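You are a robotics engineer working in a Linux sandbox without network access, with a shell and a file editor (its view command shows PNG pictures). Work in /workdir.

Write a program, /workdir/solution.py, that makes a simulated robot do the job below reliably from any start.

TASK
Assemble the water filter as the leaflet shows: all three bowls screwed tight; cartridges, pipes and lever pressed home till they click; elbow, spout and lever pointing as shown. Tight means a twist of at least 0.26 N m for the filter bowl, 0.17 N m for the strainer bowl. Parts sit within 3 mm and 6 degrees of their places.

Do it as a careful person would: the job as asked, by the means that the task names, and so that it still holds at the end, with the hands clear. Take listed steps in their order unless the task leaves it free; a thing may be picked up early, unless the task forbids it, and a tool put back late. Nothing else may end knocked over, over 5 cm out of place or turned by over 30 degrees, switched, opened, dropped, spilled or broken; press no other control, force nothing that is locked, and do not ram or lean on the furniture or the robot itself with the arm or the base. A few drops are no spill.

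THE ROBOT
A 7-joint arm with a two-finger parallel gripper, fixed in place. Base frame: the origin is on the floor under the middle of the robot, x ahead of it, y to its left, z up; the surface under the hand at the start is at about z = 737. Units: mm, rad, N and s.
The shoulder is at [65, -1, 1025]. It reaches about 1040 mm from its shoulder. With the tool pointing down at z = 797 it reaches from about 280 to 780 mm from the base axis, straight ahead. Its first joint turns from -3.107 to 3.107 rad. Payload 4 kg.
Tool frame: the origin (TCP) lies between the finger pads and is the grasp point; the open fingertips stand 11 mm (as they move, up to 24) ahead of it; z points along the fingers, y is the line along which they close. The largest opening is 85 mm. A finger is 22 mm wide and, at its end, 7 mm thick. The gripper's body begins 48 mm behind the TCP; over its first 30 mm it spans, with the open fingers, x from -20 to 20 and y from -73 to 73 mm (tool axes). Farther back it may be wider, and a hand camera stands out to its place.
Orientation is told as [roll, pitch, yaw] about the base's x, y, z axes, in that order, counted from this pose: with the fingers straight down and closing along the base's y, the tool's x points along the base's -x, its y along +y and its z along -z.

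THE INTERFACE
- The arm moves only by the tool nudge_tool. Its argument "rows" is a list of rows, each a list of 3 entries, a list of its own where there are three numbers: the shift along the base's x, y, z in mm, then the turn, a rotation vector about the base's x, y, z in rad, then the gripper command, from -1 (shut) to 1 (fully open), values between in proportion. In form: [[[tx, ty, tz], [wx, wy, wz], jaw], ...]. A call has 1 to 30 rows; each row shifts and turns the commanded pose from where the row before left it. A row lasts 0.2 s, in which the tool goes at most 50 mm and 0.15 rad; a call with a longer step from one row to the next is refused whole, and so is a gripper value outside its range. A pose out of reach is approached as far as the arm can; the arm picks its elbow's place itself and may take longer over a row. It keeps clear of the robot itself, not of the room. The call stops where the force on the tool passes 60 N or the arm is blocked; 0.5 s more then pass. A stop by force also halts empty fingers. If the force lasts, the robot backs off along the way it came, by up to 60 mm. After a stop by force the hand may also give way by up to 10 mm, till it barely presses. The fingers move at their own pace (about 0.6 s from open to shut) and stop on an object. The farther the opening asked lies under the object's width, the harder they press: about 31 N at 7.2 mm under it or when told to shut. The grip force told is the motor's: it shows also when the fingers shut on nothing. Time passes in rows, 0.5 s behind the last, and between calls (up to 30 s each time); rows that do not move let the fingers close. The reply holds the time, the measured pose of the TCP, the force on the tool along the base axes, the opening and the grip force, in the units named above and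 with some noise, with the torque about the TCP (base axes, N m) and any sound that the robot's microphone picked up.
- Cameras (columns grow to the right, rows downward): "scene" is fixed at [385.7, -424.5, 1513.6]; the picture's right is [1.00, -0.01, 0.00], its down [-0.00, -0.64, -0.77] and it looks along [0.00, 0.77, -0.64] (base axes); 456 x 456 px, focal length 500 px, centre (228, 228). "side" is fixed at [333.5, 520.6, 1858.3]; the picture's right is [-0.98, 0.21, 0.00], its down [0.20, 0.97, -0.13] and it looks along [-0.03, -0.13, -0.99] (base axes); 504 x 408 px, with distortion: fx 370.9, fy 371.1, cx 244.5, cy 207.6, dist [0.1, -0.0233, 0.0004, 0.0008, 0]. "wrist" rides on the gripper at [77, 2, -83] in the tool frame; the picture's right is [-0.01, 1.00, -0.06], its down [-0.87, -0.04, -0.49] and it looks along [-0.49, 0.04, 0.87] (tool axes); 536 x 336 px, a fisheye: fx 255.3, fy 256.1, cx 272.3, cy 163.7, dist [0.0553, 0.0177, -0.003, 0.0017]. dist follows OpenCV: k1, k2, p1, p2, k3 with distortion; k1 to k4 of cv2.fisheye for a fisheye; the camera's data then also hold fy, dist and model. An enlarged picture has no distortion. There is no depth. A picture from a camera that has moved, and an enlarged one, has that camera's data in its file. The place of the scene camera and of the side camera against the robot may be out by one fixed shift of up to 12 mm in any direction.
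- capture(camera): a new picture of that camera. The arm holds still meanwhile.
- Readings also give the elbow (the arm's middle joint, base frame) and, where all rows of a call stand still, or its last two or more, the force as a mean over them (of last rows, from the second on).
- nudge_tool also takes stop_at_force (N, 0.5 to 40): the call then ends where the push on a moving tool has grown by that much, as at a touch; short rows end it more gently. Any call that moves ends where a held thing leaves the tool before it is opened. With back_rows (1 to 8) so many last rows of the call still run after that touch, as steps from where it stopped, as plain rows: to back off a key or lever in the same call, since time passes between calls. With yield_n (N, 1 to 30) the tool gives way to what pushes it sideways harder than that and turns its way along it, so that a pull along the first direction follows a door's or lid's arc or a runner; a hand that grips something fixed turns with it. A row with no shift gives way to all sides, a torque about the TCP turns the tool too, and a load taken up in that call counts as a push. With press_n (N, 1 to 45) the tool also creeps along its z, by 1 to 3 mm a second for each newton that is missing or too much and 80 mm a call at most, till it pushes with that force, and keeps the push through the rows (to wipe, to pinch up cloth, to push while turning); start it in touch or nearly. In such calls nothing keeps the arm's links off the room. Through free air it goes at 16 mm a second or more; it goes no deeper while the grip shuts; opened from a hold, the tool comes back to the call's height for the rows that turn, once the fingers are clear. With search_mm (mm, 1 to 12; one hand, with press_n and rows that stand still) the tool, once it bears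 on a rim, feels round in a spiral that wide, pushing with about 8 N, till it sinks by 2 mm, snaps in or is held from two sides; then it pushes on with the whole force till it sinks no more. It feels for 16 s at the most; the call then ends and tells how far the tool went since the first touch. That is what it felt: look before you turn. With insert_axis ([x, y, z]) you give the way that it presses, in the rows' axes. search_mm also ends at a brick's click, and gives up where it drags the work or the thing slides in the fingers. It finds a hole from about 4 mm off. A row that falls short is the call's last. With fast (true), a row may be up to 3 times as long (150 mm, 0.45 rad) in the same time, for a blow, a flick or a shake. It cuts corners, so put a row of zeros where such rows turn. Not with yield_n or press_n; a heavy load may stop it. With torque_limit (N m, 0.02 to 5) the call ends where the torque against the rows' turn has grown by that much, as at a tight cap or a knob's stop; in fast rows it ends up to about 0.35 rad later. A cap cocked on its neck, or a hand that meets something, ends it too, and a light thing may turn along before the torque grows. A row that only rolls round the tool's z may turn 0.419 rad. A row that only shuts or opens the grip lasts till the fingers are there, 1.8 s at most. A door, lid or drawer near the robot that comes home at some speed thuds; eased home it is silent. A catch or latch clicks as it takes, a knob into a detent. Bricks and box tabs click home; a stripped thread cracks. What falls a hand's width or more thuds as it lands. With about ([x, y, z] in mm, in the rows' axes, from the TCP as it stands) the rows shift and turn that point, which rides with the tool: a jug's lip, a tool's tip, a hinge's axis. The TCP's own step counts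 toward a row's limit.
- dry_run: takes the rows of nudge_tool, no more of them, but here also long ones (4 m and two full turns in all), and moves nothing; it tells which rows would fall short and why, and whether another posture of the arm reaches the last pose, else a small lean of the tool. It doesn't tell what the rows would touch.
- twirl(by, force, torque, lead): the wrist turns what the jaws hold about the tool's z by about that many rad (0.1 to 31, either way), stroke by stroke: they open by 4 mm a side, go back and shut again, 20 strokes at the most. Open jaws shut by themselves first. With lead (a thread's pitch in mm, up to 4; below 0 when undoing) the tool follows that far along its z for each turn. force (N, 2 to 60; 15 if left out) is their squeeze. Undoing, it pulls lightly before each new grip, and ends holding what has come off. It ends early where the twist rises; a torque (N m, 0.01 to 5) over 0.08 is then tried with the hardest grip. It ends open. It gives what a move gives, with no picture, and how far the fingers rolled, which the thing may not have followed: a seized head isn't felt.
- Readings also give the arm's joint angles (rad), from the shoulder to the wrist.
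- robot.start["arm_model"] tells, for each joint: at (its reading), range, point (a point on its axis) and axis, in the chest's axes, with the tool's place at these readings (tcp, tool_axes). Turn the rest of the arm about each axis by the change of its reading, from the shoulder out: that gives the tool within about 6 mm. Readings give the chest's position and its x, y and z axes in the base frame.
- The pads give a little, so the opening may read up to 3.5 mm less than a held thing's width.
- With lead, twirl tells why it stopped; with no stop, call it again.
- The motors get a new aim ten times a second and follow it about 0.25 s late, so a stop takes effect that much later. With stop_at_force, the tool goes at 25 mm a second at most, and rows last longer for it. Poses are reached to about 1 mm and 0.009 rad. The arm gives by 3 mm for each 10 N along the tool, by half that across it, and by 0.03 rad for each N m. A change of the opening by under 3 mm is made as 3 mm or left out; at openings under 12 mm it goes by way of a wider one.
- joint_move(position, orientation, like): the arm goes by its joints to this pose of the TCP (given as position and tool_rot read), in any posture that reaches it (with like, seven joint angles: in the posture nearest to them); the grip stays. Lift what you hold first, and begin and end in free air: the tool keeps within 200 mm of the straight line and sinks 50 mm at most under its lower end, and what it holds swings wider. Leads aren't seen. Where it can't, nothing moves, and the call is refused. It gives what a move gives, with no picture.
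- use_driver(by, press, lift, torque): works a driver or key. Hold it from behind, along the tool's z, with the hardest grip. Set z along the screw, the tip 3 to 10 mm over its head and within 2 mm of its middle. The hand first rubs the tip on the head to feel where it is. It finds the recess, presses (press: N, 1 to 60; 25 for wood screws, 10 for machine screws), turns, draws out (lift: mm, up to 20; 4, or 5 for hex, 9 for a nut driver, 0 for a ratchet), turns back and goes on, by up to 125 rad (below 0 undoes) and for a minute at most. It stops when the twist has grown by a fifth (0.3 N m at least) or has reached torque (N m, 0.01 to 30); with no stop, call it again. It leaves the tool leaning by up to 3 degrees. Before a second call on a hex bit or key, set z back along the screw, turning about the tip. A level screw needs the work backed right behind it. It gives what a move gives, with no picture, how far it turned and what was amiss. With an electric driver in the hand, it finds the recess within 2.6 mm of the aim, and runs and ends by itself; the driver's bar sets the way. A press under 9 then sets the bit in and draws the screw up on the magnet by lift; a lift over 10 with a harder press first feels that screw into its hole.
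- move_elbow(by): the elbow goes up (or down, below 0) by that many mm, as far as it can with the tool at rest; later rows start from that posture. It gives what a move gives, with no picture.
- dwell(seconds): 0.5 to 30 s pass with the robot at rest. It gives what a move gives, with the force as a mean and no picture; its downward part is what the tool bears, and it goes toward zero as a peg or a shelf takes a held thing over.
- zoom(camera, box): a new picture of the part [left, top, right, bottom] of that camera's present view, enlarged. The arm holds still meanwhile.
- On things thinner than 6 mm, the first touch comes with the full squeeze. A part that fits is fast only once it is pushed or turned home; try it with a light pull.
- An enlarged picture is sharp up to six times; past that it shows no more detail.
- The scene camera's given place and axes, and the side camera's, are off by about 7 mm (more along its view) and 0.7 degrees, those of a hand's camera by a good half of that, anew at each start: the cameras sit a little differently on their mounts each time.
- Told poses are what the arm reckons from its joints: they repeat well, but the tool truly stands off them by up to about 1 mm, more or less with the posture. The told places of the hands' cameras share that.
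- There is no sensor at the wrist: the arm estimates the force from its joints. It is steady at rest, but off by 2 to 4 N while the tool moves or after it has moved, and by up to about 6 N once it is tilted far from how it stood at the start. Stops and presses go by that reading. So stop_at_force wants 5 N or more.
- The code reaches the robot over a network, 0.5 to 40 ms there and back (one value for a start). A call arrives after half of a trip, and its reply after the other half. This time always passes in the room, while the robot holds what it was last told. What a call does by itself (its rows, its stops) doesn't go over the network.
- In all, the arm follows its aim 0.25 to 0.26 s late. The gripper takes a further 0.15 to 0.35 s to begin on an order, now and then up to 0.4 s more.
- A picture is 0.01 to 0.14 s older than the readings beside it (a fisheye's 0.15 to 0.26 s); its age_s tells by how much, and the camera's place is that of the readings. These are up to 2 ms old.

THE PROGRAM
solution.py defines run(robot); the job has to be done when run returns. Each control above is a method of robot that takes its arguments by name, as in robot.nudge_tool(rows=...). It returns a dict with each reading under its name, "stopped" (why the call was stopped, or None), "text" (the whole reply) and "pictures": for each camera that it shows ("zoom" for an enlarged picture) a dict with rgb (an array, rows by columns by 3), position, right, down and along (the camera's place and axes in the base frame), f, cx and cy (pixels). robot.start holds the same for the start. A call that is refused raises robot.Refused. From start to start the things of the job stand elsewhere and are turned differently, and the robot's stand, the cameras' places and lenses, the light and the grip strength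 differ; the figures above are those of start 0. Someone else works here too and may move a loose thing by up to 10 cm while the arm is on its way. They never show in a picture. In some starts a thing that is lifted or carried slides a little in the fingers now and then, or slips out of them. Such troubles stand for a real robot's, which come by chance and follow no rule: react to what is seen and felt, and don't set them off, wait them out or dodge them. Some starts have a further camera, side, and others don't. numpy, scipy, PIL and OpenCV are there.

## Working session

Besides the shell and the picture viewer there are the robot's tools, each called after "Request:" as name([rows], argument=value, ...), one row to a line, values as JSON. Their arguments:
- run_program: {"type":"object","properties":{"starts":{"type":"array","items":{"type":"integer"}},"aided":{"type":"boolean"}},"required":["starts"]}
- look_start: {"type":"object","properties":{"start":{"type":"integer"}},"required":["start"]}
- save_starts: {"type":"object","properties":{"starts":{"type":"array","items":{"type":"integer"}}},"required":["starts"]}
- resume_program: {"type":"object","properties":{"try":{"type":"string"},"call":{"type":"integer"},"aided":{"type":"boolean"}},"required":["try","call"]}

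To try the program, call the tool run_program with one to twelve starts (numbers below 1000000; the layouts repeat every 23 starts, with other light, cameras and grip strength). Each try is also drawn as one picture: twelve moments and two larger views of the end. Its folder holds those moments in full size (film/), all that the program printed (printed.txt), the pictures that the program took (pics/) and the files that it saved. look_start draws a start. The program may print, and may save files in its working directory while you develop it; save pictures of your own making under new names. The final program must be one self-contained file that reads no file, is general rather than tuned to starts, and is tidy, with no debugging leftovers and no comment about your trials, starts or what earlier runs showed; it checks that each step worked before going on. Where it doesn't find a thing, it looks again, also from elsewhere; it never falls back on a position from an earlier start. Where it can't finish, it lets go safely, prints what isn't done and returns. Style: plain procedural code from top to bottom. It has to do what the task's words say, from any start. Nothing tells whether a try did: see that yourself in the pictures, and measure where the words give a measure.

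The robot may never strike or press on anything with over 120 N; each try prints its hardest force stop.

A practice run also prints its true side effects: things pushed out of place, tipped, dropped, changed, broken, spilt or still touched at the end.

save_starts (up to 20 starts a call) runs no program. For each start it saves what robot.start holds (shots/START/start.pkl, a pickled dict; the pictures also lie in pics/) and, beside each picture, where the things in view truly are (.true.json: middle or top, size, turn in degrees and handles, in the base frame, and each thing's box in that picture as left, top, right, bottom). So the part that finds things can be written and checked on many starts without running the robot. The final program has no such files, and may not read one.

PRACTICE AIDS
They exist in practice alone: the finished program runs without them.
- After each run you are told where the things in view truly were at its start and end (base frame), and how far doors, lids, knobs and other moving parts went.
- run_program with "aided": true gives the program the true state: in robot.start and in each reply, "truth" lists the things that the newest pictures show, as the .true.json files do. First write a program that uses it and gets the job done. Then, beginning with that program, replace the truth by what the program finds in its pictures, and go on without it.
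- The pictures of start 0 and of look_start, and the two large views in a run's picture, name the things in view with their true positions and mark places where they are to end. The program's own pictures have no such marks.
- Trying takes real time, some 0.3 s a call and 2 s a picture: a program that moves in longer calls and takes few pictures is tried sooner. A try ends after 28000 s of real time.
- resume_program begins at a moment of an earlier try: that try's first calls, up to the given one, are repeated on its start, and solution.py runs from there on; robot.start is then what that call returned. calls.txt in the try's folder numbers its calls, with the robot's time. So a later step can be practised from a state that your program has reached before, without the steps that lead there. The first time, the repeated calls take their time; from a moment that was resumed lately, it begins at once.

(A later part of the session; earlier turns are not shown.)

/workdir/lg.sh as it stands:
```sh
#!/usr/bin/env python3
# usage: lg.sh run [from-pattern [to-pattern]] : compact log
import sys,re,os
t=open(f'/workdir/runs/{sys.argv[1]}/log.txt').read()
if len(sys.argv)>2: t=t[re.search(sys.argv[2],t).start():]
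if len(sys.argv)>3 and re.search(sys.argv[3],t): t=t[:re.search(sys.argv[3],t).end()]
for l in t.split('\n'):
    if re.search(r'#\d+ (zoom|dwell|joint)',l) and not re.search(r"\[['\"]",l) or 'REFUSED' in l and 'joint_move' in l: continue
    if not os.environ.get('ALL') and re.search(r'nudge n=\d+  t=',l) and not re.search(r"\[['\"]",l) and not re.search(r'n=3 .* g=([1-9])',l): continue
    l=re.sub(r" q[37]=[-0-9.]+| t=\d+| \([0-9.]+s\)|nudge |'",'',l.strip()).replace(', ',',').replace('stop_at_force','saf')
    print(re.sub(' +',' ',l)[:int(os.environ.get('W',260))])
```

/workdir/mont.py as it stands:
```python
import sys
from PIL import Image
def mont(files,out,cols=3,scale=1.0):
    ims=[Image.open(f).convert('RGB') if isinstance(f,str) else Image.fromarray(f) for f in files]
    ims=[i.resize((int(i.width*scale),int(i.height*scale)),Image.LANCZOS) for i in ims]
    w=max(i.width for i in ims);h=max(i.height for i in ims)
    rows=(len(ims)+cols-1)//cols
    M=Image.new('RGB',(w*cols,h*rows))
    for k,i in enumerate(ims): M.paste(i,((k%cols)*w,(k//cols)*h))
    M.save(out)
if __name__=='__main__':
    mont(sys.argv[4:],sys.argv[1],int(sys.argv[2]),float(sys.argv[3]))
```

```bash
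cd /workdir && for r in 25 6; do echo == $r; ./lg.sh 018_start$r 'checkpoint 0' | grep -v '^#' | head -34; done; echo; ./lg.sh 018_start26 'checkpoint 1' | grep -E 'examine|push|TRUE' | head -30
```

```text
== 25
checkpoint 0 53 real 813
fit inspect v[59,62] q=0.85 d=[ 0.3 -0.1 0.5] rot=[-0.0,-0.0,-0.0]
> plan_moves seal ring 1 [(0.3,tilt 0 w 58,True)] @62
fit reach_for v[66] q=0.89 d=[-0.2 -0.1 -0. ] rot=[-0.0,0.0,-0.0]
fit see_in_hand v[73,74] q=0.82 d=[-0.1 -0.3 -0.6] rot=[0.01,0.01,0.0]
fit see_in_hand v[73,74] q=0.82 d=[-0. -0.3 -0.7] rot=[0.01,0.01,0.0]
fit track_manifold v[75,76] q=0.78 d=[ 0.1 -0.5 -0. ] rot=[-0.0,-0.0,-0.0]
> put_on_seat True foot [-0.1 -0.5 38.9] @79
fit track_manifold v[89] q=0.81 d=[ 0. -0.2 -0. ] rot=[0.0,0.0,0.0]
fit examine v[84,87,88] q=0.78 d=[ 0. -0.4 -3.4] rot=[-0.0,-0.02,-0.0]
> examine seal ring 1 True off [ 0.3 -0.3] foot 35.6 tilt 0.9 yaw 29.7 @89
> push_from_above seal ring 1 False @94
fit track_manifold v[102] q=0.82 d=[-0.1 0.2 0. ] rot=[0.0,0.0,0.0]
fit examine v[97,100,101] q=0.77 d=[ 0. -0.3 -0.1] rot=[-0.0,-0.01,0.0]
> examine seal ring 1 True off [ 0.2 -0.2] foot 35.5 tilt 0.8 yaw 29.7 @102
> push_from_above seal ring 1 False @107
fit track_manifold v[115] q=0.82 d=[ 0.1 0.3 -0. ] rot=[0.0,0.0,-0.0]
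fit examine v[110,113,114] q=0.77 d=[-0.1 -0.5 0.2] rot=[-0.0,-0.01,0.0]
> examine seal ring 1 True off [ 0.2 -0.4] foot 35.7 tilt 0.8 yaw 29.7 @115
fit inspect v[121,124] q=0.74 d=[ 0.1 -0.1 -0. ] rot=[-0.0,0.0,-0.01]
> plan_moves seal ring 1 [(0.4,tilt 0 w 58,True)] @124
fit reach_for v[128] q=0.70 d=[-0.4 0.2 -0. ] rot=[-0.0,-0.0,0.0]
fit see_in_hand v[134,135] q=0.40 d=[-0.1 -0.1 0.3] rot=[-0.0,-0.01,-0.0]
fit see_in_hand v[134,135] q=0.46 d=[ -6.4 2.7 -15.8] rot=[-0.16,-0.36,0.0]
fit see_in_hand v[139,140] q=0.36 d=[ 0.8 -0.2 -0.3] rot=[-0.0,-0.01,-0.0]
fit see_in_hand v[139,140] q=0.46 d=[ -1.3 2. -17.8] rot=[-0.33,-0.41,-0.0]
fit see_in_hand v[143,144] q=0.28 d=[0.1 0.2 0. ] rot=[0.0,0.0,-0.0]
fit see_in_hand v[143,144] q=0.48 d=[ 2.2 -1.8 -27.8] rot=[-0.19,-0.23,0.0]
fit see_in_hand v[149,150] q=0.22 d=[0.2 0.1 0.2] rot=[-0.0,-0.0,0.0]
fit see_in_hand v[149,150] q=0.58 d=[ -2.7 2.1 -30.3] rot=[0.19,0.23,0.0]
> hover None @150
> put_on_seat False foot [-3.3 0.5 42.9] @150
> hover None @150
> hover None @150
== 6
checkpoint 0 54 real 838
fit inspect v[60,63] q=0.85 d=[ 0.1 -0.9 0.8] rot=[-0.0,-0.01,-0.0]
> plan_moves seal ring 1 [(0.1,tilt 0 w 58,True)] @63
fit reach_for v[67] q=0.91 d=[-0.2 0.5 -0. ] rot=[0.0,0.0,0.0]
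fit see_in_hand v[74,75] q=0.88 d=[-0.2 -0.3 -0.7] rot=[0.0,-0.0,0.0]
fit see_in_hand v[74,75] q=0.88 d=[-0.1 -0.4 -0.8] rot=[-0.0,-0.0,0.0]
fit track_manifold v[76,77] q=0.76 d=[ 0.4 -0.2 -0. ] rot=[0.0,0.0,-0.0]
> put_on_seat True foot [-0.3 1.1 39.4] @80
fit track_manifold v[90] q=0.82 d=[-0.2 -0.3 -0. ] rot=[0.0,0.0,0.0]
fit examine v[85,88,89] q=0.82 d=[0.7 0.4 3.7] rot=[0.02,0.37,1.22]
> examine seal ring 1 True off [0. 0.1] foot 43.1 tilt 19.8 yaw 70.3 @90
> push_from_above seal ring 1 False @95
fit track_manifold v[103] q=0.80 d=[0.5 0.4 0. ] rot=[0.0,0.0,-0.0]
fit examine v[98,101,102] q=0.83 d=[0.9 0.6 1.1] rot=[-0.23,0.28,0.15]
> examine seal ring 1 True off [0.2 0.3] foot 44.3 tilt 20.9 yaw 78.7 @103
> push_from_above seal ring 1 False @108
fit track_manifold v[116] q=0.81 d=[-0.9 -0.3 0. ] rot=[0.0,0.0,0.0]
fit examine v[111,114,115] q=0.83 d=[ 0.8 0.8 -0.4] rot=[-0.25,0.28,0.3]
> examine seal ring 1 True off [0.1 0.4] foot 44.0 tilt 21.6 yaw 96.3 @116
fit inspect v[122,125] q=0.85 d=[ 0.3 -0. 0.2] rot=[-0.0,0.0,0.01]
> plan_moves seal ring 1 [(0.4,tilt 12 w 58,True)] @125
fit reach_for v[129] q=0.82 d=[ 0.3 0.7 -0. ] rot=[0.0,-0.0,-0.0]
fit see_in_hand v[135,136] q=0.34 d=[-0.1 0.2 -0.1] rot=[-0.0,-0.0,0.0]
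fit see_in_hand v[135,136] q=0.43 d=[ -0.6 2. -15.2] rot=[0.4,0.13,-0.0]
fit see_in_hand v[140,141] q=0.29 d=[ 0.1 -0.1 0.2] rot=[0.0,0.0,0.0]
fit see_in_hand v[140,141] q=0.38 d=[ -3.2 10. -16.9] rot=[0.23,0.08,0.0]
> see_in_hand False @141
> give_up_for_lost None @142
> hover None @142
> put_on_seat False @142
> locate seal ring 1 False @178
fit inspect v[184,187] q=0.85 d=[-0.1 -1.3 0.7] rot=[-0.01,-0.0,-0.0]
> plan_moves seal ring 2 [(0.1,tilt 0 w 58,True)] @187
fit reach_for v[191] q=0.91 d=[ 0. 0.5 -0. ] rot=[0.0,0.0,0.0]

fit examine v[121,124,125] q=0.48 d=[0.3 0. 0.4] rot=[-0.14,-0.13,0.0]
> examine seal ring 2 True off [0.5 0.2] foot 41.3 tilt 10.8 yaw 179.9 @126
> push_from_above seal ring 2 False @131
fit examine v[134,137,138] q=0.89 d=[ 0.8 -1.2 2.1] rot=[0.39,-0.45,3.06]
> examine seal ring 2 True off [ 0.7 -0.2] foot 43.6 tilt 22.0 yaw -1.6 @139
> push_from_above seal ring 2 False @144
fit examine v[147,150,151] q=0.89 d=[ 0.8 -1. -0.1] rot=[0.29,0.25,-0.01]
> examine seal ring 2 True off [ 0.6 -0.1] foot 43.6 tilt 21.7 yaw -1.9 @152
```

```bash
cd /workdir
python mont.py tmp/a.png 3 0.8 runs/018_start25/f0084.jpg runs/018_start25/f0087.jpg runs/018_start25/f0088.jpg runs/018_start6/f0085.jpg runs/018_start6/f0088.jpg runs/018_start6/f0089.jpg; ALL=1 ./lg.sh 018_start6 'fit track_manifold v\[76' 'v\[103' ; ALL=1 ./lg.sh 018_start25 'fit track_manifold v\[75' 'v\[102'
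```

```text
fit track_manifold v[76,77] q=0.76 d=[ 0.4 -0.2 -0. ] rot=[0.0,0.0,-0.0]
#78 n=2 {saf: 9} p=[406.1,406.4,811.7] F=[0.8,1.3,-0.9] M=[-0.21,0.09,-0.07] w=55.2 g=0.3 
#79 n=1 {saf: 9} p=[406.2,406.2,806.2] F=[-0.9,-0.4,0.0] M=[0.08,-0.21,0.0] w=55.2 g=0.5 
#80 n=13 {saf: 7} p=[406.7,407.3,794.0] F=[1.2,4.0,2.4] M=[-0.13,-0.17,-0.1] w=55.6 g=2.9 
> put_on_seat True foot [-0.3 1.1 39.4] @80
#81 n=3 p=[405.9,406.2,793.0] F=[-0.18,1.41,1.72] M=[-0.16,-0.08,-0.14] w=78.3 g=0.1 
#82 n=5 p=[405.1,406.1,853.5] F=[0.7,-0.5,0.4] M=[-0.06,0.11,-0.19] w=78.3 g=0.1 
fit track_manifold v[90] q=0.82 d=[-0.2 -0.3 -0. ] rot=[0.0,0.0,0.0]
fit examine v[85,88,89] q=0.82 d=[0.7 0.4 3.7] rot=[0.02,0.37,1.22]
> examine seal ring 1 True off [0. 0.1] foot 43.1 tilt 19.8 yaw 70.3 @90
#91 n=3 p=[453.4,376.2,902.2] F=[-0.37,0.18,-0.06] M=[-0.11,-0.02,-0.11] w=48.3 g=0.1 
#93 n=4 {saf: 9} p=[406.4,405.7,818.1] F=[0.0,2.4,-1.2] M=[-0.27,0.02,-0.02] w=48.3 g=0.1 
#94 n=23 {saf: 14} p=[404.5,404.7,807.2] F=[0.0,0.2,4.0] M=[-0.31,0.53,0.03] w=48.7 g=3.2 ["stopped in row 19: the force on the tool changed by as much as was asked; the commanded pose now lies on the rows line,as far along as the tool got"]
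#95 n=5 p=[406.6,406.1,866.7] F=[0.2,-0.4,0.0] M=[0.02,0.2,-0.14] w=48.3 g=0.0 
> push_from_above seal ring 1 False @95
fit track_manifold v[103
fit track_manifold v[75,76] q=0.78 d=[ 0.1 -0.5 -0. ] rot=[-0.0,-0.0,-0.0]
#77 n=2 {saf: 9} p=[458.2,418.9,821.1] F=[2.2,2.5,-3.6] M=[-0.39,0.28,0.12] w=56.4 g=0.0 
#78 n=1 {saf: 9} p=[458.2,418.5,815.1] F=[0.7,2.6,-2.4] M=[-0.36,0.16,0.08] w=56.4 g=0.1 
#79 n=13 {saf: 7} p=[457.8,418.5,802.2] F=[0.4,0.4,-2.1] M=[-0.03,-0.11,0.1] w=56.4 g=0.6 
> put_on_seat True foot [-0.1 -0.5 38.9] @79
#80 n=3 p=[457.8,418.5,802.2] F=[-1.04,0.61,-2.23] M=[-0.12,-0.33,0.11] w=79.2 g=0.2 
#81 n=5 p=[458.0,418.8,862.2] F=[1.5,1.9,-1.8] M=[-0.28,0.2,-0.1] w=79.2 g=0.0 
fit track_manifold v[89] q=0.81 d=[ 0. -0.2 -0. ] rot=[0.0,0.0,0.0]
fit examine v[84,87,88] q=0.78 d=[ 0. -0.4 -3.4] rot=[-0.0,-0.02,-0.0]
> examine seal ring 1 True off [ 0.3 -0.3] foot 35.6 tilt 0.9 yaw 29.7 @89
#90 n=3 p=[512.1,391.3,899.7] F=[0.69,0.13,-0.57] M=[0.02,0.05,-0.02] w=49.1 g=0.1 
#92 n=3 {saf: 9} p=[457.8,418.1,827.2] F=[1.9,2.4,-0.3] M=[-0.42,0.19,0.08] w=49.1 g=0.1 
#93 n=24 {saf: 14} p=[457.8,417.8,803.5] F=[1.9,1.3,-1.9] M=[-0.14,0.24,0.09] w=49.1 g=0.1 
#94 n=5 p=[457.6,418.2,863.5] F=[1.2,1.9,-0.4] M=[-0.23,0.16,-0.08] w=49.1 g=0.1 
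> push_from_above seal ring 1 False @94
fit track_manifold v[102
```

View /workdir/tmp/a.png

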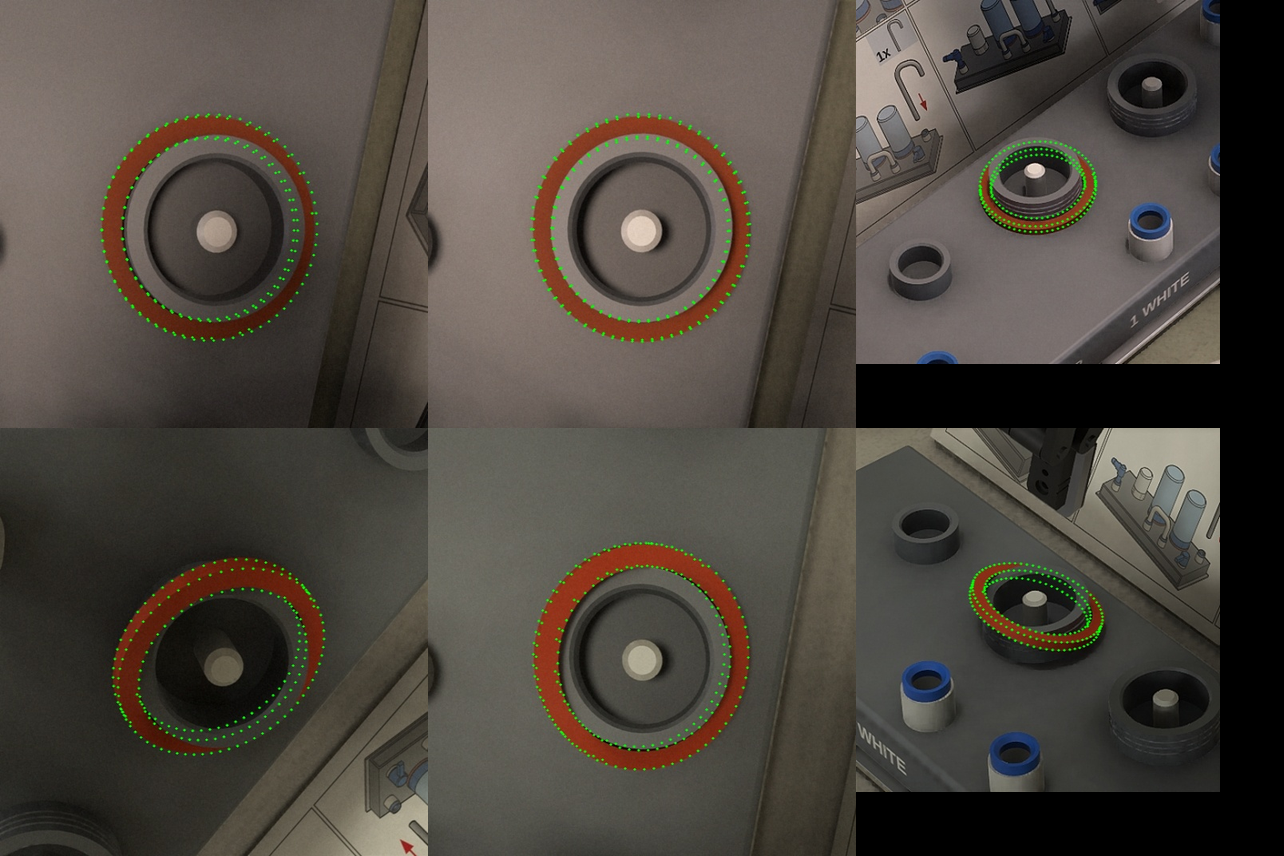

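```bash
cd /workdir && cat src/60_kit.py
```

```text
# ---------------------------------------------------------------- the shapes of the kit
#
# A part's frame has its origin under the part's foot and z up, as it sits on the manifold.
# A piece of a part has solids, sharp edges (point, tangent) and round flanks (point on the axis, axis, radius).

def spaced(start, end, step=2.0):
    count = int(np.linalg.norm(np.subtract(end, start)) / step) + 1
    return np.linspace(start, end, 2 * count + 1)[1::2]


def rim(middle, radius, axis=Z):
    around = ring_points(1, 0, int(radius * 2) + 10) @ frame(axis, Y).T
    return Record(solids=[], edges=np.hstack([middle + radius * around, np.cross(axis, around)]), flanks=[])


def rod(start, end, radius):
    axis = unit(np.subtract(end, start))
    return Record(solids=[cylinder(start, end, radius)], edges=[],
                  flanks=[[*point, *axis, radius] for point in spaced(start, end)])


def tube(line, radius):
    return [rod(start, end, radius) for start, end in zip(line, line[1:])]


def bend(middle, radius, first, last, count):
    return [np.add(middle, [-radius * np.cos(a), 0, radius * np.sin(a)]) for a in np.linspace(first, last, count)]


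def block(low, high, step=2.0):
    corners = np.where(lattice(*[(0, 2)] * 3), high, low)
    edges = [[*point, *unit(b - a)] for a in corners for b in corners if (a != b).sum() == 1 and (b >= a).all()
             for point in spaced(a, b, step)]
    return Record(solids=[box(np.eye(4), low, high)], edges=edges, flanks=[])


def shape(scale, pieces, colour, spots, rests, usual=(0,), **more):
    """A kind of part at the kit's scale. Its colour shows at the spots; a rest is a turn and its middle's height."""
    solids = [Record(round=s.round, into=pose(s.into[:3, 3] * scale, s.into[:3, :3]), half=s.half * scale)
              for piece in pieces for s in piece.solids]
    edges = np.array([e for piece in pieces for e in piece.edges]).reshape(-1, 6) * np.repeat([scale, 1], 3)
    flanks = np.array([f for piece in pieces for f in piece.flanks]).reshape(-1, 7) * np.repeat([scale, 1, scale], [3, 3, 1])
    spots = np.array(spots, float) * scale
    middle = spots.mean(0)
    balls = np.vstack([np.pad(edges[::3, :3], ((0, 0), (0, 1))), flanks[flanks[:, 6] < 7 * scale][::3][:, [0, 1, 2, 6]]])
    return Record(solids=solids, edges=edges, flanks=flanks, colour=colour, spots=spots, middle=middle, balls=balls,
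                  usual=usual, size=np.linalg.norm(balls[:, :3] - middle, axis=1).max(),
                  rests=[pose(Z * height * scale, turn(vector)) @ pose(-middle) for vector, height in rests], **more)


def kit_shapes(scale):
    quarter = np.pi / 2

    def can(pieces, colour, radius, height, usual=(0,)):
        rests = [(Y * quarter, radius), (Y * 0, height / 2), (Y * np.pi, height / 2)]
        return shape(scale, pieces, colour, spaced(Z * 4, Z * (height - 4), 6), rests, usual,
                     round=True, radius=radius * scale, height=height * scale)

    wall = [box(where, (23.1, -5.4, 0), (27.7, 5.4, 4)) for where in spins(np.eye(4), 16)]
    ring = [rim(Z * height, radius) for height in (0, 4) for radius in (22.9, 28.1)]
    ring.append(Record(solids=wall, edges=[], flanks=rod(Z * 0, Z * 4, 28.1).flanks))
    cartridge = [rim(Z * 0.5, 16), rod(Z * 0.5, Z * 20, 16), rim(Z * 19.8, 16), rod(Z * 20, Z * 88, 15.6),
                 rim(Z * 87.7, 16), rod(Z * 88, Z * 93.8, 16), rim(Z * 93.8, 16)]
    bowl = [rim(Z * 0, 27.3), rod(Z * 0, Z * 16, 27.4), rim(Z * 16, 27.2), rod(Z * 16, Z * 105, 26.7),
            rim(Z * 105.2, 26.6)]
    strainer = [rim(Z * 0, 18.6), rod(Z * 0, Z * 16.3, 18.8), rim(Z * 16.3, 18.5), rod(Z * 16.3, Z * 53.3, 18.3),
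                rim(Z * 53.4, 18.2)]
    gauze = [rim(Z * 0, 9.8), rod(Z * 0, Z * 43, 9.8), rim(Z * 43.8, 8.8)]
    link = tube([(-28, 0, 0), *bend((-14, 0, 42), 14, 0, quarter, 6), *bend((14, 0, 42), 14, quarter, np.pi, 6),
                 (28, 0, 0)], 5.9) + 2 * [rim(X * -28, 5.8), rim(X * 28, 5.8)]
    spout = tube([(0, 0, 0), *bend((30, 0, 120), 30, 0, quarter, 9), *bend((42, 0, 128), 22, quarter, np.pi, 7),
                  (64, 0, 108)], 5.9) + 3 * [rim(Z * 0, 5.8), rim((64, 0, 108), 5.8)]
    elbow = [rim(Z * 0, 4.6), rod(Z * 2, Z * 34, 5.8), rim(Z * 35, 8.7), rod(Z * 35.5, Z * 53, 9), rim(Z * 55.9, 6.1),
             rod((9, 0, 46), (17, 0, 46), 7.2), rim((16.8, 0, 46), 7, X), rod((17, 0, 46), (36, 0, 46), 5.3),
             rim((37, 0, 46), 4.2, X)]
    lever = [rim(Z * 0, 11.9), rod(Z * 0, Z * 19, 11.9), rim(Z * 18.8, 11.9), rim(Z * 21, 10),
             block((11.2, -3.9, 13.5), (39.7, 3.9, 19))]
    rack = [block((-95, -55, 0), (95, 55, 22), 4.0), rim((70, -30, 22), 6.3)]
    brink = tube([(150.4 * x, 58.4 * y, DECK - 2.5) for x, y in ((1, 1), (-1, 1), (-1, -1), (1, -1), (1, 1))], 2.5)
    plate = block((-159.4, -65.9, 0), (159.4, 65.9, 4.8), 6.0)
    manifold = [Record(solids=plate.solids + [box(np.eye(4), (-152.6, -60.6, 0), (152.6, 60.6, DECK - 0.3))],
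                       edges=[edge for edge in plate.edges if edge[2] > 4],
                       flanks=[flank for side in brink for flank in side.flanks[::2]])]
    posts = [(place, 9.4, 9.4) for place in COLLETS] + [(place, 22.2, 17.2) for place in NECKS]
    for place, outer, inner in posts + [(STRAINER_NECK, 14.2, 10.5), (VALVE, 11.9, 11.9), (VALVE + 12.6 * Z, 3.75, 3.75)]:
        manifold += [rod((*place[:2], DECK), place, outer)] + [rim(place, radius) for radius in {outer, inner}]
    manifold += [rim(place, 5) for place in NECKS]
    return {
        "manifold": shape(scale, manifold, "blue", COLLETS, [], round=False),
        "seal ring": shape(scale, ring, "red", ring_points(25.4, 2, 16), [(Y * 0, 14 / scale + 2), (Y * 0, 2)],
                           round=True),
        "white cartridge": can(cartridge, "pale", 16, 95),
        "black cartridge": can(cartridge, "dark", 16, 95),
        "filter bowl": can(bowl, "blue", 27.4, 108),
        "strainer gauze": can(gauze, "grey", 9.8, 43.8, (1,)),
        "strainer bowl": can(strainer, "pale", 18.8, 56),
        "link pipe": shape(scale, link, "pale", spaced((-20, 0, 55), (20, 0, 55), 5), [(Y * 0, 59), (X * quarter, 6)],
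                           round=False),
        "inlet elbow": shape(scale, elbow, "blue", [*spaced(Z * 2, Z * 54, 5), *spaced((8, 0, 46), (35, 0, 46), 5)],
                             [(X * 1.49, 8.2), (X * -1.49, 8.2)], (0, 1), round=False),
        "tap lever": shape(scale, lever, "blue", [*ring_points(8, 16, 6), *spaced((12, 0, 16), (38, 0, 16), 5)],
                           [(Y * 0, 16), (X * np.pi, 5)], round=False),
        "curved spout": shape(scale, spout, "grey", bend((32, 0, 119), 32, 0, np.pi, 9),
                              [(Y * 0.025, 140), (X * quarter, 6), (X * -quarter, 6)], round=False),
        "pipe rack": shape(scale, rack, "wood", lattice((-80, 81, 32), (-45, 46, 30), (22, 23)), [(Y * 0, 22)],
                           round=False),
    }
```

```bash
cd /workdir && cat src/85_hand.py
```

```text
# ---------------------------------------------------------------- taking and leaving parts

SQUEEZE = {"seal ring": 2.2, "strainer gauze": 5.0}  # mm under the width; all else takes the hardest grip


def stand_still(job, count, **options):
    note(job, job.robot.nudge_tool(rows=[[[0, 0, 0], [0, 0, 0], job.jaw]] * count, **options), None if options else job.aim)


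def set_jaws(job, opening):
    job.jaw = float(np.clip(2 * opening / FULL_OPENING - 1, -1, 1))
    stand_still(job, 3)


def drawn_back(job, tool):
    """Where the open hand best goes to get clear of a part: steeply up, or else back along its fingers."""
    balls = np.vstack([finger_balls(job.opening), hand_balls(job, job.opening)])
    ways = [np.array([shifted(tool, unit(way_out(tool) - back * tool[:3, 2]) * far) for far in range(10, 61, 10)])
            for back in (0, 1, 6)]
    return max(ways, key=lambda way: min(gaps_of(job, balls, way, ("table",)).min(), 2))[-1]


def rise(job):
    return glide(job, drawn_back(job, job.aim), 14)


def hold(job, part, where):
    """Notes that a part is in the hand, at this pose."""
    job.held, job.within = part, inverse(job.tool) @ where
    job.load = np.column_stack([carry(job.within, part.kind.balls[:, :3]), part.kind.balls[:, 3]])
    part.racked = part.seated = False
    set_pose(job, part, None)


def held_pose(job):
    return job.tool @ job.within


def roomy_opening(job, part, where, tool, width):
    """The widest opening, within reason, at which the fingers clear what is round a part."""
    tools = np.array([shifted(tool, way_out(tool) * height) for height in (0, 20, 40)])
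    for spare in (22, 16, 12):
        opening = min(width + spare, FULL_OPENING)
        balls = np.vstack([finger_balls(opening), hand_balls(job, opening)])
        if gaps_of(job, balls, tools, (part.name, "table")).min() > 5 and clears_part(job, part.kind, inverse(where) @ tool, opening):
            return opening
    return width + 8


def reach_for(job, part, where, grip):
    """Brings the open fingers round a part, with a last look on the way. Gives the part's pose, or None."""
    tool = where @ grip.hold
    set_jaws(job, roomy_opening(job, part, where, tool, grip.width))
    if not travel(job, drawn_back(job, tool)):
        return None
    rest(job)
    view = snap(job, part.last, part.kind.size + 15)
    seen, share = fit_pose([view], part.kind, where, (0.7, 0.7, 0.01, 0.001, 0.001, 0.02), screens_for(job, part.name))
    if share < 0.36:
        return None
    if not glide(job, seen @ grip.hold, 12, stop_at_force=9):
        rise(job)
        return None
    return seen


def grasp(job, part, where, grip):
    """Grips a part. False if it isn't there, or isn't held."""
    begun = grip.askew or grip
    where = reach_for(job, part, where, begun)
    if where is None:
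        return False
    set_jaws(job, grip.width - SQUEEZE.get(part.name.rstrip(" 12"), FULL_OPENING))
    if abs(job.opening + 1 - grip.width) > 4:
        set_jaws(job, max(job.opening, begun.width) + 8)
        rise(job)
        return False
    hold(job, part, where @ begun.hold @ inverse(grip.hold))
    job.grip, job.gripped = grip, job.opening
    return True


def see_in_hand(job):
    """Measures how the held part sits between the fingers. False if it is no longer there."""
    rest(job)
    kind, where = job.held.kind, held_pose(job)
    if job.opening < job.gripped - 4 and job.opening < (job.jaw + 1) * FULL_OPENING / 2 + 1.5:
        return False
    middle = carry(where, kind.balls[:, :3].mean(0))
    views = [snap(job, middle, kind.size + 25)] + second_view(job, middle, kind.size + 25)
    squash = 1 - job.opening / job.grip.width if "ring" in job.held.name else 0.0
    oval = np.diag([1 + 0.92 * squash, 1 - squash, 1, 1])
    pads, others = job.tool @ pose(14 * Z), screens_for(job, job.held.name)
    poses = [turned_about(where, pads[:3, 3], pads[:3, 1] * 0.06 * k) @ oval for k in sorted(range(-8, 9), key=abs)]
    poses += [] if kind.round else [where @ pose(axes=turn(Z * 0.08 * k)) for k in (-3, -2, -1, 1, 2, 3)]
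    shifts = lattice((-15, 16, 2.5), (0, 1), (-15, 16, 2.5)) @ pads[:3, :3].T
    skew = 0.01 if kind.round else 0.03
    stayed = fit_pose(views, kind, poses[0], (0.8, 0.5, 0.8, skew, 0.6 / kind.size, skew), others, pads)
    slid = fit_among(views, kind, poses, shifts, (1.5, 0.5, 1.5, skew, 0.05, skew), others, pads)
    where, share = slid if slid[1] > stayed[1] + 0.04 else stayed
    if share > 0.38:
        hold(job, job.held, where @ inverse(oval))
    return share > 0.38


def let_go(job):
    """Opens the fingers and lifts them off the part."""
    part, where = job.held, held_pose(job)
    set_jaws(job, roomy_opening(job, part, where, job.tool, job.opening + 1))
    job.held, job.load = None, np.zeros((0, 4))
    set_pose(job, part, where)
    rise(job)


def give_up_for_lost(job):
    """Notes that the held part has left the fingers somewhere under the hand."""
    part = job.held
    part.strayed, part.last = True, np.array([*job.tool[:2, 3], job.level])
    job.held, job.load = None, np.zeros((0, 4))
    rest(job, 3)


def hover(job, goals, extra, height):
    """Brings the held part over the handiest of some poses, and makes sure how it sits. Gives that pose, or None."""
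    part = job.held
    for _ in range(4 if len(goals) else 0):
        tools = np.array(goals) @ inverse(job.within)
        turning = [np.linalg.norm(difference(job.tool, tool)[1]) for tool in tools]
        costs = np.minimum(pose_costs(job, part, tools, job.opening), pose_costs(job, part, tools, job.opening, 2.0) + 2)
        costs += extra + 0.05 * np.array(turning)
        usable = (k for k in np.argsort(costs)[:6] if np.isfinite(costs[k]))
        best = next((k for k in usable if plan_way(job, shifted(tools[k], Z * height)) is not None), None)
        if best is None:
            return None
        arrived = travel(job, shifted(tools[best], Z * height))
        if not see_in_hand(job):
            give_up_for_lost(job)
            return None
        if arrived and apart(part.kind, held_pose(job), shifted(goals[best], Z * height)) < 5:
            return goals[best]
    return None


def lead_to(job, where, step=12.0, **options):
    """Takes the held part straight to a pose."""
    return glide(job, where @ inverse(job.within), step, **options)


def lay_down(job, goals=()):
    """Lays the held part on the worktop: at one of some poses, else at rest at a free spot, else as it is held."""
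    part, where = job.held, held_pose(job)
    spots = free_spots(job, part)
    foot = np.array([*carry(where, part.kind.middle)[:2], lowest_point(part.kind, where)])
    at_rest = [like for spot in spots for lie in rests_at(job, part, spot) for like in likenesses(part, lie)]
    as_held = [spun @ shifted(where, -foot) for spot in spots for spun in spins(pose(spot), 12)]
    for poses in (goals, at_rest, as_held):
        goal = hover(job, poses, 0.0, 25)
        if not job.held:
            return
        if goal is not None:
            if lead_to(job, shifted(goal, 5 * Z), stop_at_force=8):
                lead_to(job, shifted(goal, -0.5 * Z), 1.2, stop_at_force=7)
            break
    else:
        lead_to(job, shifted(held_pose(job), Z * (job.level - lowest_point(part.kind, held_pose(job)))), stop_at_force=7)
    part.strayed = True
    let_go(job)
```

```bash
cd /workdir && for r in runs/017* runs/018*; do echo "$(basename $r): $(grep -E '> (examine seal|put_on_seat)|STEP 1 ' $r/log.txt | sed '/STEP 1 /q' | sed -E 's/> examine seal ring ([12]) True off .* foot ([0-9.]+) tilt ([0-9]+).*/E\1:\2\/\3/; s/> put_on_seat +(True|False) foot \[ *([-0-9.]+) +([-0-9.]+) +([-0-9.]+) *\].*/P(\2,\3)/; s/STEP.*//' | tr '\n' ' ' | cut -c1-330)"; done
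```

```text
017_start0: P(-0.4,0.6) E1:42.0/18 E1:33.4/0 P(0.2,-0.) E2:33.5/1  
017_start1: P(-0.2,0.) E1:33.1/0 P(0.1,0.2) E2:33.1/0  
017_start2: P(0.3,-0.2) E1:33.4/1 P(0.1,-0.6) E2:41.9/17 E2:33.7/0  
017_start3: P(0.2,0.6) E1:33.7/0 P(0.,-0.1) E2:33.6/1  
017_start5: P(-0.3,0.2) E1:33.7/1 P(0.2,0.2) E2:34.0/1  
017_start7: P(-0.3,0.5) E1:33.3/0 P(-0.5,0.1) E2:33.6/1  
018_start10: P(0.1,0.7) E1:40.6/19 E1:43.5/19 E1:44.4/23 P(0.8,-0.1) E1:50.3/20 E1:47.9/20 E1:43.5/20 P(0.1,0.4) E1:43.7/20 E1:36.9/9 
018_start11: P(-0.3,-0.1) E1:34.0/0 P(-0.1,-0.2) E2:33.7/0  
018_start23: P(-0.4,1.) E1:33.7/0 P(0.4,-0.7) E2:34.0/0  
018_start24: P(0.3,-0.2) E1:34.2/0 P(-0.,0.3) E2:34.2/0  
018_start25: P(-0.1,-0.5) E1:35.6/0 E1:35.5/0 E1:35.7/0 P(-3.3,0.5) P(-0.1,0.3) E2:38.5/1 E2:39.4/1 E2:39.0/0 
018_start26: P(0.3,-0.3) E1:34.2/0 P(0.4,0.8) E2:41.3/10 E2:43.6/22 E2:43.6/21 P(-7.3,0.5)  
018_start28: P(0.5,-0.1) E1:34.0/0 P(0.3,0.1) E2:34.0/0  
018_start30: P(0.2,0.1) E1:34.2/0 P(0.1,0.5) E2:42.5/17 E2:34.9/0  
018_start4: P(-0.2,0.5) E1:33.6/1 P(0.2,-0.2) E2:33.7/0  
018_start6: P(-0.3,1.1) E1:43.1/19 E1:44.3/20 E1:44.0/21 > put_on_seat  False @142 P(0.1,0.1) E2:38.9/0 E2:38.7/0 E2:38.7/0 
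018_start8: P(0.,0.1) E1:34.0/0 P(0.,0.2) E2:40.0/13 E2:33.6/0  
018_start9: P(-0.2,0.3) E1:34.3/0 P(-0.3,0.2) E2:33.8/0  
```

```bash
cd /workdir && W=200 ./lg.sh 018_start28 'checkpoint 9' | head -40; echo =======; W=200 ./lg.sh 018_start11 'checkpoint 10' | head -60
```

```text
checkpoint 9 593 real 2487
fit inspect v[599,602] q=0.73 d=[ 0.7 0.1 -0.1] rot=[-0.0,0.0,-0.01]
> plan_moves inlet elbow [(2.6,tilt 90 w 47,True)] @602
fit reach_for v[606] q=0.71 d=[-0.4 -0.3 0. ] rot=[0.0,0.0,0.0]
#607 n=6 {saf: 9} p=[691.6,-133.3,771.5] F=[-1.0,-0.4,-0.3] M=[0.11,-0.21,-0.18] w=58.8 g=0.0 
#608 n=3 p=[691.7,-133.3,771.9] F=[-1.06,-0.37,-0.43] M=[0.1,-0.23,-0.18] w=46.8 g=68.6 
#612 n=12 p=[410.4,103.9,864.5] F=[-0.8,-2.2,-0.1] M=[0.3,-0.06,-0.19] w=0.0 g=54.7 [heard: thud,stopped in row 6: the held thing left the tool; the commanded pose is now the measured one]
> travel False @612
> see_in_hand False @613
> give_up_for_lost None @614
> hover None @614
> put_on_seat False @614
fit inspect v[638,641] q=0.32 d=[ 6.7 -2.9 -0.2] rot=[-0.0,-0.0,-0.22]
> inspect inlet elbow False @641
fit inspect v[644,647] q=0.32 d=[10.4 -3. -0.5] rot=[0.0,-0.0,-0.2]
> inspect inlet elbow False @647
fit inspect v[669,672] q=0.40 d=[ 0. 0.5 -0.5] rot=[0.0,0.01,0.0]
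> inspect inlet elbow False @672
> locate inlet elbow False @672
fit inspect v[681,684] q=0.40 d=[ 0.2 -0.3 -0.7] rot=[0.01,0.01,-0.02]
> inspect inlet elbow False @684
fit inspect v[703,706] q=0.33 d=[-5.9 5.3 0.2] rot=[0.0,-0.01,0.08]
> inspect inlet elbow False @706
fit inspect v[728,731] q=0.39 d=[-0.1 0.2 -0.7] rot=[0.0,0.0,0.02]
> inspect inlet elbow False @731
> locate inlet elbow False @731
STEP 9 inlet elbow False manifold moved 0.0 mm 0.0 deg
#732 n=6 {saf: 12} p=[512.2,11.2,1007.3] F=[-0.9,-0.4,-0.5] M=[-0.07,-0.23,-0.06] w=0.0 g=55.3 

=======
checkpoint 10 674 real 2795
fit inspect v[681,685] q=0.79 d=[ 0.3 -0.1 -0.3] rot=[-0.0,0.01,-0.01]
> plan_moves tap lever [(2.7,tilt 20 w 25,True)] @685
fit reach_for v[689] q=0.76 d=[ 0. -0.2 0. ] rot=[0.0,-0.0,-0.0]
#690 n=5 {saf: 9} p=[859.2,133.7,760.7] F=[0.9,0.2,0.0] M=[-0.06,0.06,-0.05] w=32.9 g=0.1 
#691 n=3 p=[859.2,133.7,760.9] F=[0.87,0.24,0.27] M=[-0.06,0.07,-0.05] w=24.8 g=58.0 
fit see_in_hand v[697,698] q=0.79 d=[-0.2 0.1 -0.3] rot=[0.0,-0.0,0.0]
fit see_in_hand v[697,698] q=0.80 d=[-0.2 0. -0.5] rot=[0.0,-0.0,0.0]
fit track_manifold v[699,700] q=0.74 d=[ 0.5 -0.5 -0. ] rot=[0.0,0.0,0.0]
#701 n=2 {saf: 9} p=[582.7,118.7,821.9] F=[-0.2,-0.2,-0.6] M=[-0.15,0.0,0.06] w=24.8 g=58.3 
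#702 n=1 {saf: 9} p=[583.1,118.9,816.7] F=[-0.6,-0.2,-1.1] M=[-0.02,0.0,0.15] w=24.8 g=58.9 
#703 n=11 {saf: 7} p=[583.2,118.8,805.9] F=[-0.4,0.0,1.6] M=[-0.17,-0.11,0.19] w=24.8 g=58.4 
> put_on_seat True foot [ 0.1 -0.1 42.8] @703
fit track_manifold v[713] q=0.84 d=[-0.1 0.1 -0. ] rot=[0.0,0.0,0.0]
fit examine v[708,711,712] q=0.86 d=[ 0.1 -0.6 -2.4] rot=[0.01,0.0,0.03]
> examine tap lever True off [0.3 0.1] foot 40.5 tilt 0.3 yaw -163.0 @713
> point_and_press tap lever False @713
fit track_manifold v[721] q=0.83 d=[ 0. -0.1 -0. ] rot=[0.0,-0.0,-0.0]
fit examine v[716,719,720] q=0.86 d=[ 0.4 -0.2 0.3] rot=[0.01,0.0,0.0]
> examine tap lever True off [0.3 0.2] foot 40.7 tilt 0.3 yaw -163.0 @721
> point_and_press tap lever False @721
fit track_manifold v[729] q=0.83 d=[ 0.1 -0.3 -0. ] rot=[0.0,-0.0,0.0]
fit examine v[724,727,728] q=0.86 d=[ 0.4 -0. -0. ] rot=[0.01,0.0,-0.0]
> examine tap lever True off [0.2 0.3] foot 40.6 tilt 0.4 yaw -163.1 @729
> point_and_press tap lever False @729
fit track_manifold v[737] q=0.85 d=[-0.2 0.1 -0. ] rot=[0.0,-0.0,-0.0]
fit examine v[732,735,736] q=0.86 d=[ 0.5 -0.1 0.5] rot=[0.01,0.0,0.0]
> examine tap lever True off [0.3 0.3] foot 41.0 tilt 0.4 yaw -163.1 @737
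> point_and_press tap lever False @737
fit track_manifold v[745] q=0.83 d=[ 0.2 0.2 -0. ] rot=[0.0,-0.0,0.0]
fit examine v[740,743,744] q=0.86 d=[ 0.4 -0.2 -0.4] rot=[0.01,0.0,0.0]
> examine tap lever True off [0.3 0.2] foot 40.5 tilt 0.4 yaw -163.1 @745
> point_and_press tap lever False @745
fit track_manifold v[753] q=0.84 d=[-0.1 0.1 -0. ] rot=[0.0,-0.0,0.0]
fit examine v[748,751,752] q=0.86 d=[ 0.4 -0.2 0.1] rot=[0.01,0.0,-0.0]
> examine tap lever True off [0.3 0.2] foot 40.6 tilt 0.5 yaw -163.1 @753
> point_and_press tap lever False @753
fit track_manifold v[761] q=0.84 d=[-0. -0. -0.] rot=[0.0,0.0,-0.0]
fit examine v[756,759,760] q=0.86 d=[ 0.4 -0.2 0.1] rot=[0.01,0.0,0.0]
> examine tap lever True off [0.3 0.2] foot 40.6 tilt 0.4 yaw -163.0 @761
> point_and_press tap lever False @761
fit track_manifold v[769] q=0.83 d=[ 0. 0.1 -0. ] rot=[0.0,0.0,-0.0]
fit examine v[764,767,768] q=0.86 d=[ 0.4 -0.3 -0.2] rot=[0.01,0.0,-0.0]
> examine tap lever True off [0.4 0.1] foot 40.4 tilt 0.4 yaw -163.1 @769
> point_and_press tap lever False @769
fit track_manifold v[777] q=0.83 d=[ 0. -0.2 -0. ] rot=[0.0,0.0,-0.0]
fit examine v[772,775,776] q=0.86 d=[ 0.4 -0.2 0.4] rot=[0.01,0.0,0.0]
> examine tap lever True off [0.3 0.2] foot 40.7 tilt 0.4 yaw -163.0 @777
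> point_and_press tap lever False @777
fit track_manifold v[785] q=0.83 d=[ 0. 0.2 -0. ] rot=[0.0,-0.0,-0.0]
fit examine v[780,783,784] q=0.86 d=[ 0.4 -0.4 -0.3] rot=[0.01,0.0,-0.0]
> examine tap lever True off [0.5 0.1] foot 40.4 tilt 0.3 yaw -163.0 @785
STEP 10 tap lever False manifold moved 0.5 mm 0.1 deg
#786 capture taken
TRUE tap lever [113.5 -35.8 50.8] foot 40.2 tilt 0 yaw -74
#787 n=4 {saf: 12} p=[601.8,77.9,992.9] F=[0.1,0.9,-3.3] M=[-0.14,0.08,0.01] w=48.1 g=0.0 
```

```bash
cd /workdir
cat src/80_grip.py; python mont.py tmp/a.png 3 0.7 runs/018_start28/f0669.jpg runs/018_start28/f0672.jpg runs/018_start11/f0713.jpg
```

```text
# ---------------------------------------------------------------- choosing grips

def grips_at(points, closing, width, tilts, depths, cost=0.0, round_about=None):
    """Rows (point, approach, closing line, width, depth, cost); the tilt is counted from the part's -z, else its -x.

    On a round piece, the grips are also rolled a little about its axis.
    """
    first = -X if closing[2] > 0.5 else -Z
    rolls = [0 * Z] if round_about is None else np.outer([0, -0.22, 0.22, -0.44, 0.44], round_about)
    return [[*point, *(turn(roll) @ turn(closing * np.radians(tilt)) @ first), *(turn(roll) @ closing * side), width, depth,
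             cost + (max(depths) - depth) / 12 + abs(tilt) / 200 + np.linalg.norm(roll)]
            for point in points for roll in rolls for tilt in tilts for depth in depths for side in (-1, 1)]


def grip_table(name):
    fan, both_ways = range(0, 181, 15), range(-180, 180, 15)
    if "ring" in name:
        return grips_at([Z * 2], Y, 56.2, [0, 12, 24], [1.5, 4])
    if "cartridge" in name:
        return grips_at([Z * 22, Z * 48, Z * 62, Z * 76], Y, 31.2, fan, [5, 9, 13])
    if "filter bowl" in name:
        return grips_at([Z * 30, Z * 54, Z * 70, Z * 86], Y, 53.4, fan, [10, 17])
    if "strainer bowl" in name:
        return grips_at([Z * 30, Z * 40], Y, 36.6, fan, [6, 10, 14]) + grips_at([Z * 27], Z, 54, [0], [8], 1.0)
    if "gauze" in name:
        return grips_at([Z * 14, Z * 32], Y, 19.6, fan, [1, 4, 7]) + grips_at([Z * 22], Z, 44, [0], [5], 1.0)
    if "link" in name:
        return (grips_at([Z * 56], Y, 12, range(-45, 46, 15), [6, 9])
                + grips_at([Z * 36], X, 68, both_ways, [1, 4], 1.0) + grips_at([Z * 56], Z, 12, both_ways, [1, 4], 1.0))
    if "elbow" in name:
        return (grips_at([Z * 46], Y, 18, range(-45, 46, 15), [9], 0.0, Z)
                + grips_at([(14.1, 0, 46)], X, 46.2, both_ways, [0, 3, 6], 0.3)
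                + grips_at([Z * 12, Z * 22], X, 11.6, both_ways, [-1, 2, 4], 0.8, Z)
                + grips_at([(29, 0, 46)], Z, 10.6, both_ways, [-1, 2, 5], 0.8, X))
    if "lever" in name:
        hub = [grips_at([Z * 12], turn(Z * aside) @ Y, 23.8, both_ways, [3, 7], abs(aside)) for aside in np.arange(-4, 5) / 4]
        return sum(hub, grips_at([(13.9, 0, 16)], X, 51.6, both_ways, [3, 8], 1.0))
    return (grips_at([(2, 0, 122)], Y, 12, range(-30, 91, 15), [14])
            + grips_at([(8.8, 0, 141)], Y, 12, range(-15, 91, 15), [11], 0.5)
            + grips_at([(36, 0, 150)], Y, 12, range(-60, 61, 15), [8], 1.5, X)
            + grips_at([Z * 70], X, 12, both_ways, [1, 4], 3.0) + grips_at([(36, 0, 150)], Z, 12, both_ways, [1, 4], 3.0))


def clears_part(job, kind, hold, opening):
    """Whether the hand, at a pose in a part's frame, is clear of that part."""
    balls = np.vstack([hand_balls(job, opening), finger_balls(opening)])
    return min((distance_to(solid, carry(hold, balls[:, :3])) - balls[:, 3]).min() for solid in kind.solids) > 1


def grips_of(job, part):
    """The grips of a part. `hold` is the tool's pose in the part's frame, `point` lies between the pads."""
    if not hasattr(part.kind, "grips"):
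        part.kind.grips = []
        for row in np.array(grip_table(part.name)):
            point, approach, closing, width = row[:3] * job.scale, row[3:6], row[6:9], row[9] * job.scale
            hold = pose(point + approach * (row[10] - fingertip(width)), frame(approach, np.cross(closing, approach)))
            if clears_part(job, part.kind, hold, width + 4):
                part.kind.grips.append(Record(hold=hold, point=point, width=width, cost=row[11], askew=None))
    return part.kind.grips


def grips_for_corner(job, part):
    """More grips for a part in a tight place: at finer tilts, and begun askew, so that the fingers turn it straight."""
    grips, up = [], part.pose[2, :3]
    for grip in grips_of(job, part):
        if part.kind.round or grip.hold[:3, 2] @ up < -0.7:
            for tilt, skew in lattice((-1, 2), (-5, 6) if grip.width < 14 and abs(up[2]) < 0.5 else (0, 1)) * [0.087, 0.14]:
                hold = turned_about(grip.hold, grip.point, grip.hold[:3, 1] * tilt)
                askew = Record(hold=turned_about(hold, grip.point, up * skew), cost=grip.cost + 3 * abs(skew),
                               width=grip.width / np.cos(skew) + 22 * np.tan(abs(skew)))
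                if clears_part(job, part.kind, askew.hold, askew.width + 8):
                    grips.append(Record(hold=hold, point=grip.point, width=grip.width, cost=grip.cost, askew=askew))
    return grips


def way_out(tools):
    """The steepest way up that keeps to the plane between the fingers."""
    return unit(Z - tools[..., :3, 1] * tools[..., 2:3, 1])


def pose_costs(job, part, tools, width, leeway=0.0):
    """How awkward each tool pose is for taking or leaving a part; infinite where it can't be done.

    With `leeway`, the hand may come that many mm nearer to things.
    """
    costs = np.full(len(tools), np.inf)
    opening = min(width + 9, FULL_OPENING)
    fingers, hand = np.vstack([finger_balls(width), finger_balls(opening)]), hand_balls(job, opening)
    lowest = carry(tools, fingers[:, :3])[..., 2].min(1) - job.level
    left = np.flatnonzero((tools[:, 2, 2] < 0.1) & (np.abs(tools[:, 2, 1]) < 0.55) & (lowest > 0.2 - leeway))
    if not len(left):
        return costs
    joints, slack = joints_for(job.arm, tools[left])
    total = 2 * np.maximum(0.45 - slack, 0) + np.maximum(np.abs(joints[:, 6]) - 2.2, 0) + 2 * np.abs(tools[left, 2, 1])
    total += np.maximum(1.5 - lowest[left], 0)
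    clear = (slack > 0.08 - 0.02 * leeway) & (forearm_gaps(job, joints) > 10 - 2 * leeway)
    for rise in (0, 60, 20, 40):
        left, total = left[clear], total[clear]
        if not len(left):
            return costs
        raised = tools[left]
        raised[:, :3, 3] += way_out(raised) * rise
        near = gaps_of(job, fingers, raised, (part.name, "table"))
        far = gaps_of(job, hand, raised, (part.name,))
        total += 0.25 * np.maximum(1 - near / 8, 0) + 0.4 * np.maximum(1 - far / 22, 0) ** 2
        total += np.maximum(1.5 - near, 0) + 0.5 * np.maximum(4 - far, 0)
        clear = (near > 0.3 - leeway) & (far > 1 - leeway) & (joints_for(job.arm, raised)[1] > 0.06 - 0.02 * leeway)
    balls = np.vstack([fingers, hand])
    for solid in job.clutter:
        total += np.clip(-(distance_to(solid, carry(tools[left], balls[:, :3])) - balls[:, 3]).min(1) / 8, 0, 4)
    costs[left[clear]] = total[clear]
    return costs


def grip_costs(job, part, grips, poses, extra=0.0):
    """For each of some poses of a part and each grip, the cost of having the hand there."""
    costs = np.zeros((len(poses), len(grips)))
    widths = np.array([grip.width for grip in grips])
    for width in set(widths):
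        tools = np.array(poses)[:, None] @ np.array([grip.hold for grip in grips])[widths == width]
        costs[:, widths == width] = pose_costs(job, part, tools.reshape(-1, 4, 4), width).reshape(len(poses), -1)
    return costs + np.reshape(extra, (-1, 1)) + np.array([grip.cost for grip in grips]) / 2


def likenesses(part, where):
    """The poses that can't be told from this one."""
    return spins(where, 24 if part.kind.round else 1)


def free_spots(job, part):
    """Three places on the worktop, at an easy reach, where a part may be laid down."""
    points = carry(job.worktop, lattice(*zip(job.extent[0] + 65, job.extent[1] - 65, (15, 15)), (4, 5)))
    solids = [solid for name, solids in job.solids.items() if name not in ("table", part.name) for solid in solids]
    room = np.min([distance_to(solid, points) for solid in solids], 0)
    merit = np.minimum(room, part.kind.size + 45) - 0.15 * np.abs(np.hypot(points[:, 0], points[:, 1]) - 520)
    spots = []
    for _ in range(3):
        spots.append(points[merit.argmax()] - 4 * Z)
        merit[np.linalg.norm(points - spots[-1], axis=1) < 90] = -np.inf
    return spots


def lowest_point(kind, poses):
    return (carry(poses, kind.balls[:, :3])[..., 2] - kind.balls[:, 3]).min(-1)


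def rests_at(job, part, spot):
    """The poses in which a part may be laid down at a spot, clear of all else."""
    poses = np.array([pose(spot, turn(Z * yaw)) @ lie for lie in part.kind.rests[:2]
                      for yaw in np.arange(0, 6.2, 7 if part.kind.round and abs(lie[2, 2]) > 0.9 else np.pi / 4)])
    grounded = lowest_point(part.kind, poses) < job.level + 2
    return poses[grounded & (gaps_of(job, part.kind.balls, poses, ("table", part.name)) > 8)]


def best_moves(grips, starts, take, goals, leave):
    total = take.min(0) + leave.min(0)
    return [Record(cost=total[k], grip=grips[k], start=starts[take[:, k].argmin()], goal=goals[leave[:, k].argmin()],
                   final=True) for k in np.argsort(total)[:6] if np.isfinite(total[k])]


def plan_moves(job, part, goals, extra=0.0):
    """Ways to take a part to one of some poses, or to a rest from where that is easier; the best first.

    With no goals, ways to take it to a free spot.
    """
    grips, starts = grips_of(job, part), likenesses(part, part.pose)
    take = grip_costs(job, part, grips, starts)
    if take.min() > 1.8:
        more = grips_for_corner(job, part)
        costs = grip_costs(job, part, [grip.askew for grip in more], starts)
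        best = np.argsort(costs.min(0))[:30]
        grips, take = grips + [more[k] for k in best], np.hstack([take, costs[:, best]])
    leave = grip_costs(job, part, grips, goals, extra) if goals else np.zeros((1, len(grips)))
    useful = np.flatnonzero(np.isfinite(take.min(0)) | np.isfinite(leave.min(0)))
    grips, take, leave = [grips[k] for k in useful], take[:, useful], leave[:, useful]
    moves = best_moves(grips, starts, take, goals, leave) if goals else []
    for spot in free_spots(job, part):
        if min((move.cost for move in moves), default=np.inf) < 2.6 or np.isinf(take).all():
            break
        for where in rests_at(job, part, spot):
            between = likenesses(part, where)
            there = grip_costs(job, part, grips, between)
            for move in best_moves(grips, starts, take, between, there)[:1]:
                move.cost, move.final = move.cost + (there.min(0) + leave.min(0)).min() + 1.0, False
                moves.append(move)
    return sorted((move for move in moves if np.isfinite(move.cost)), key=lambda move: move.cost)
```

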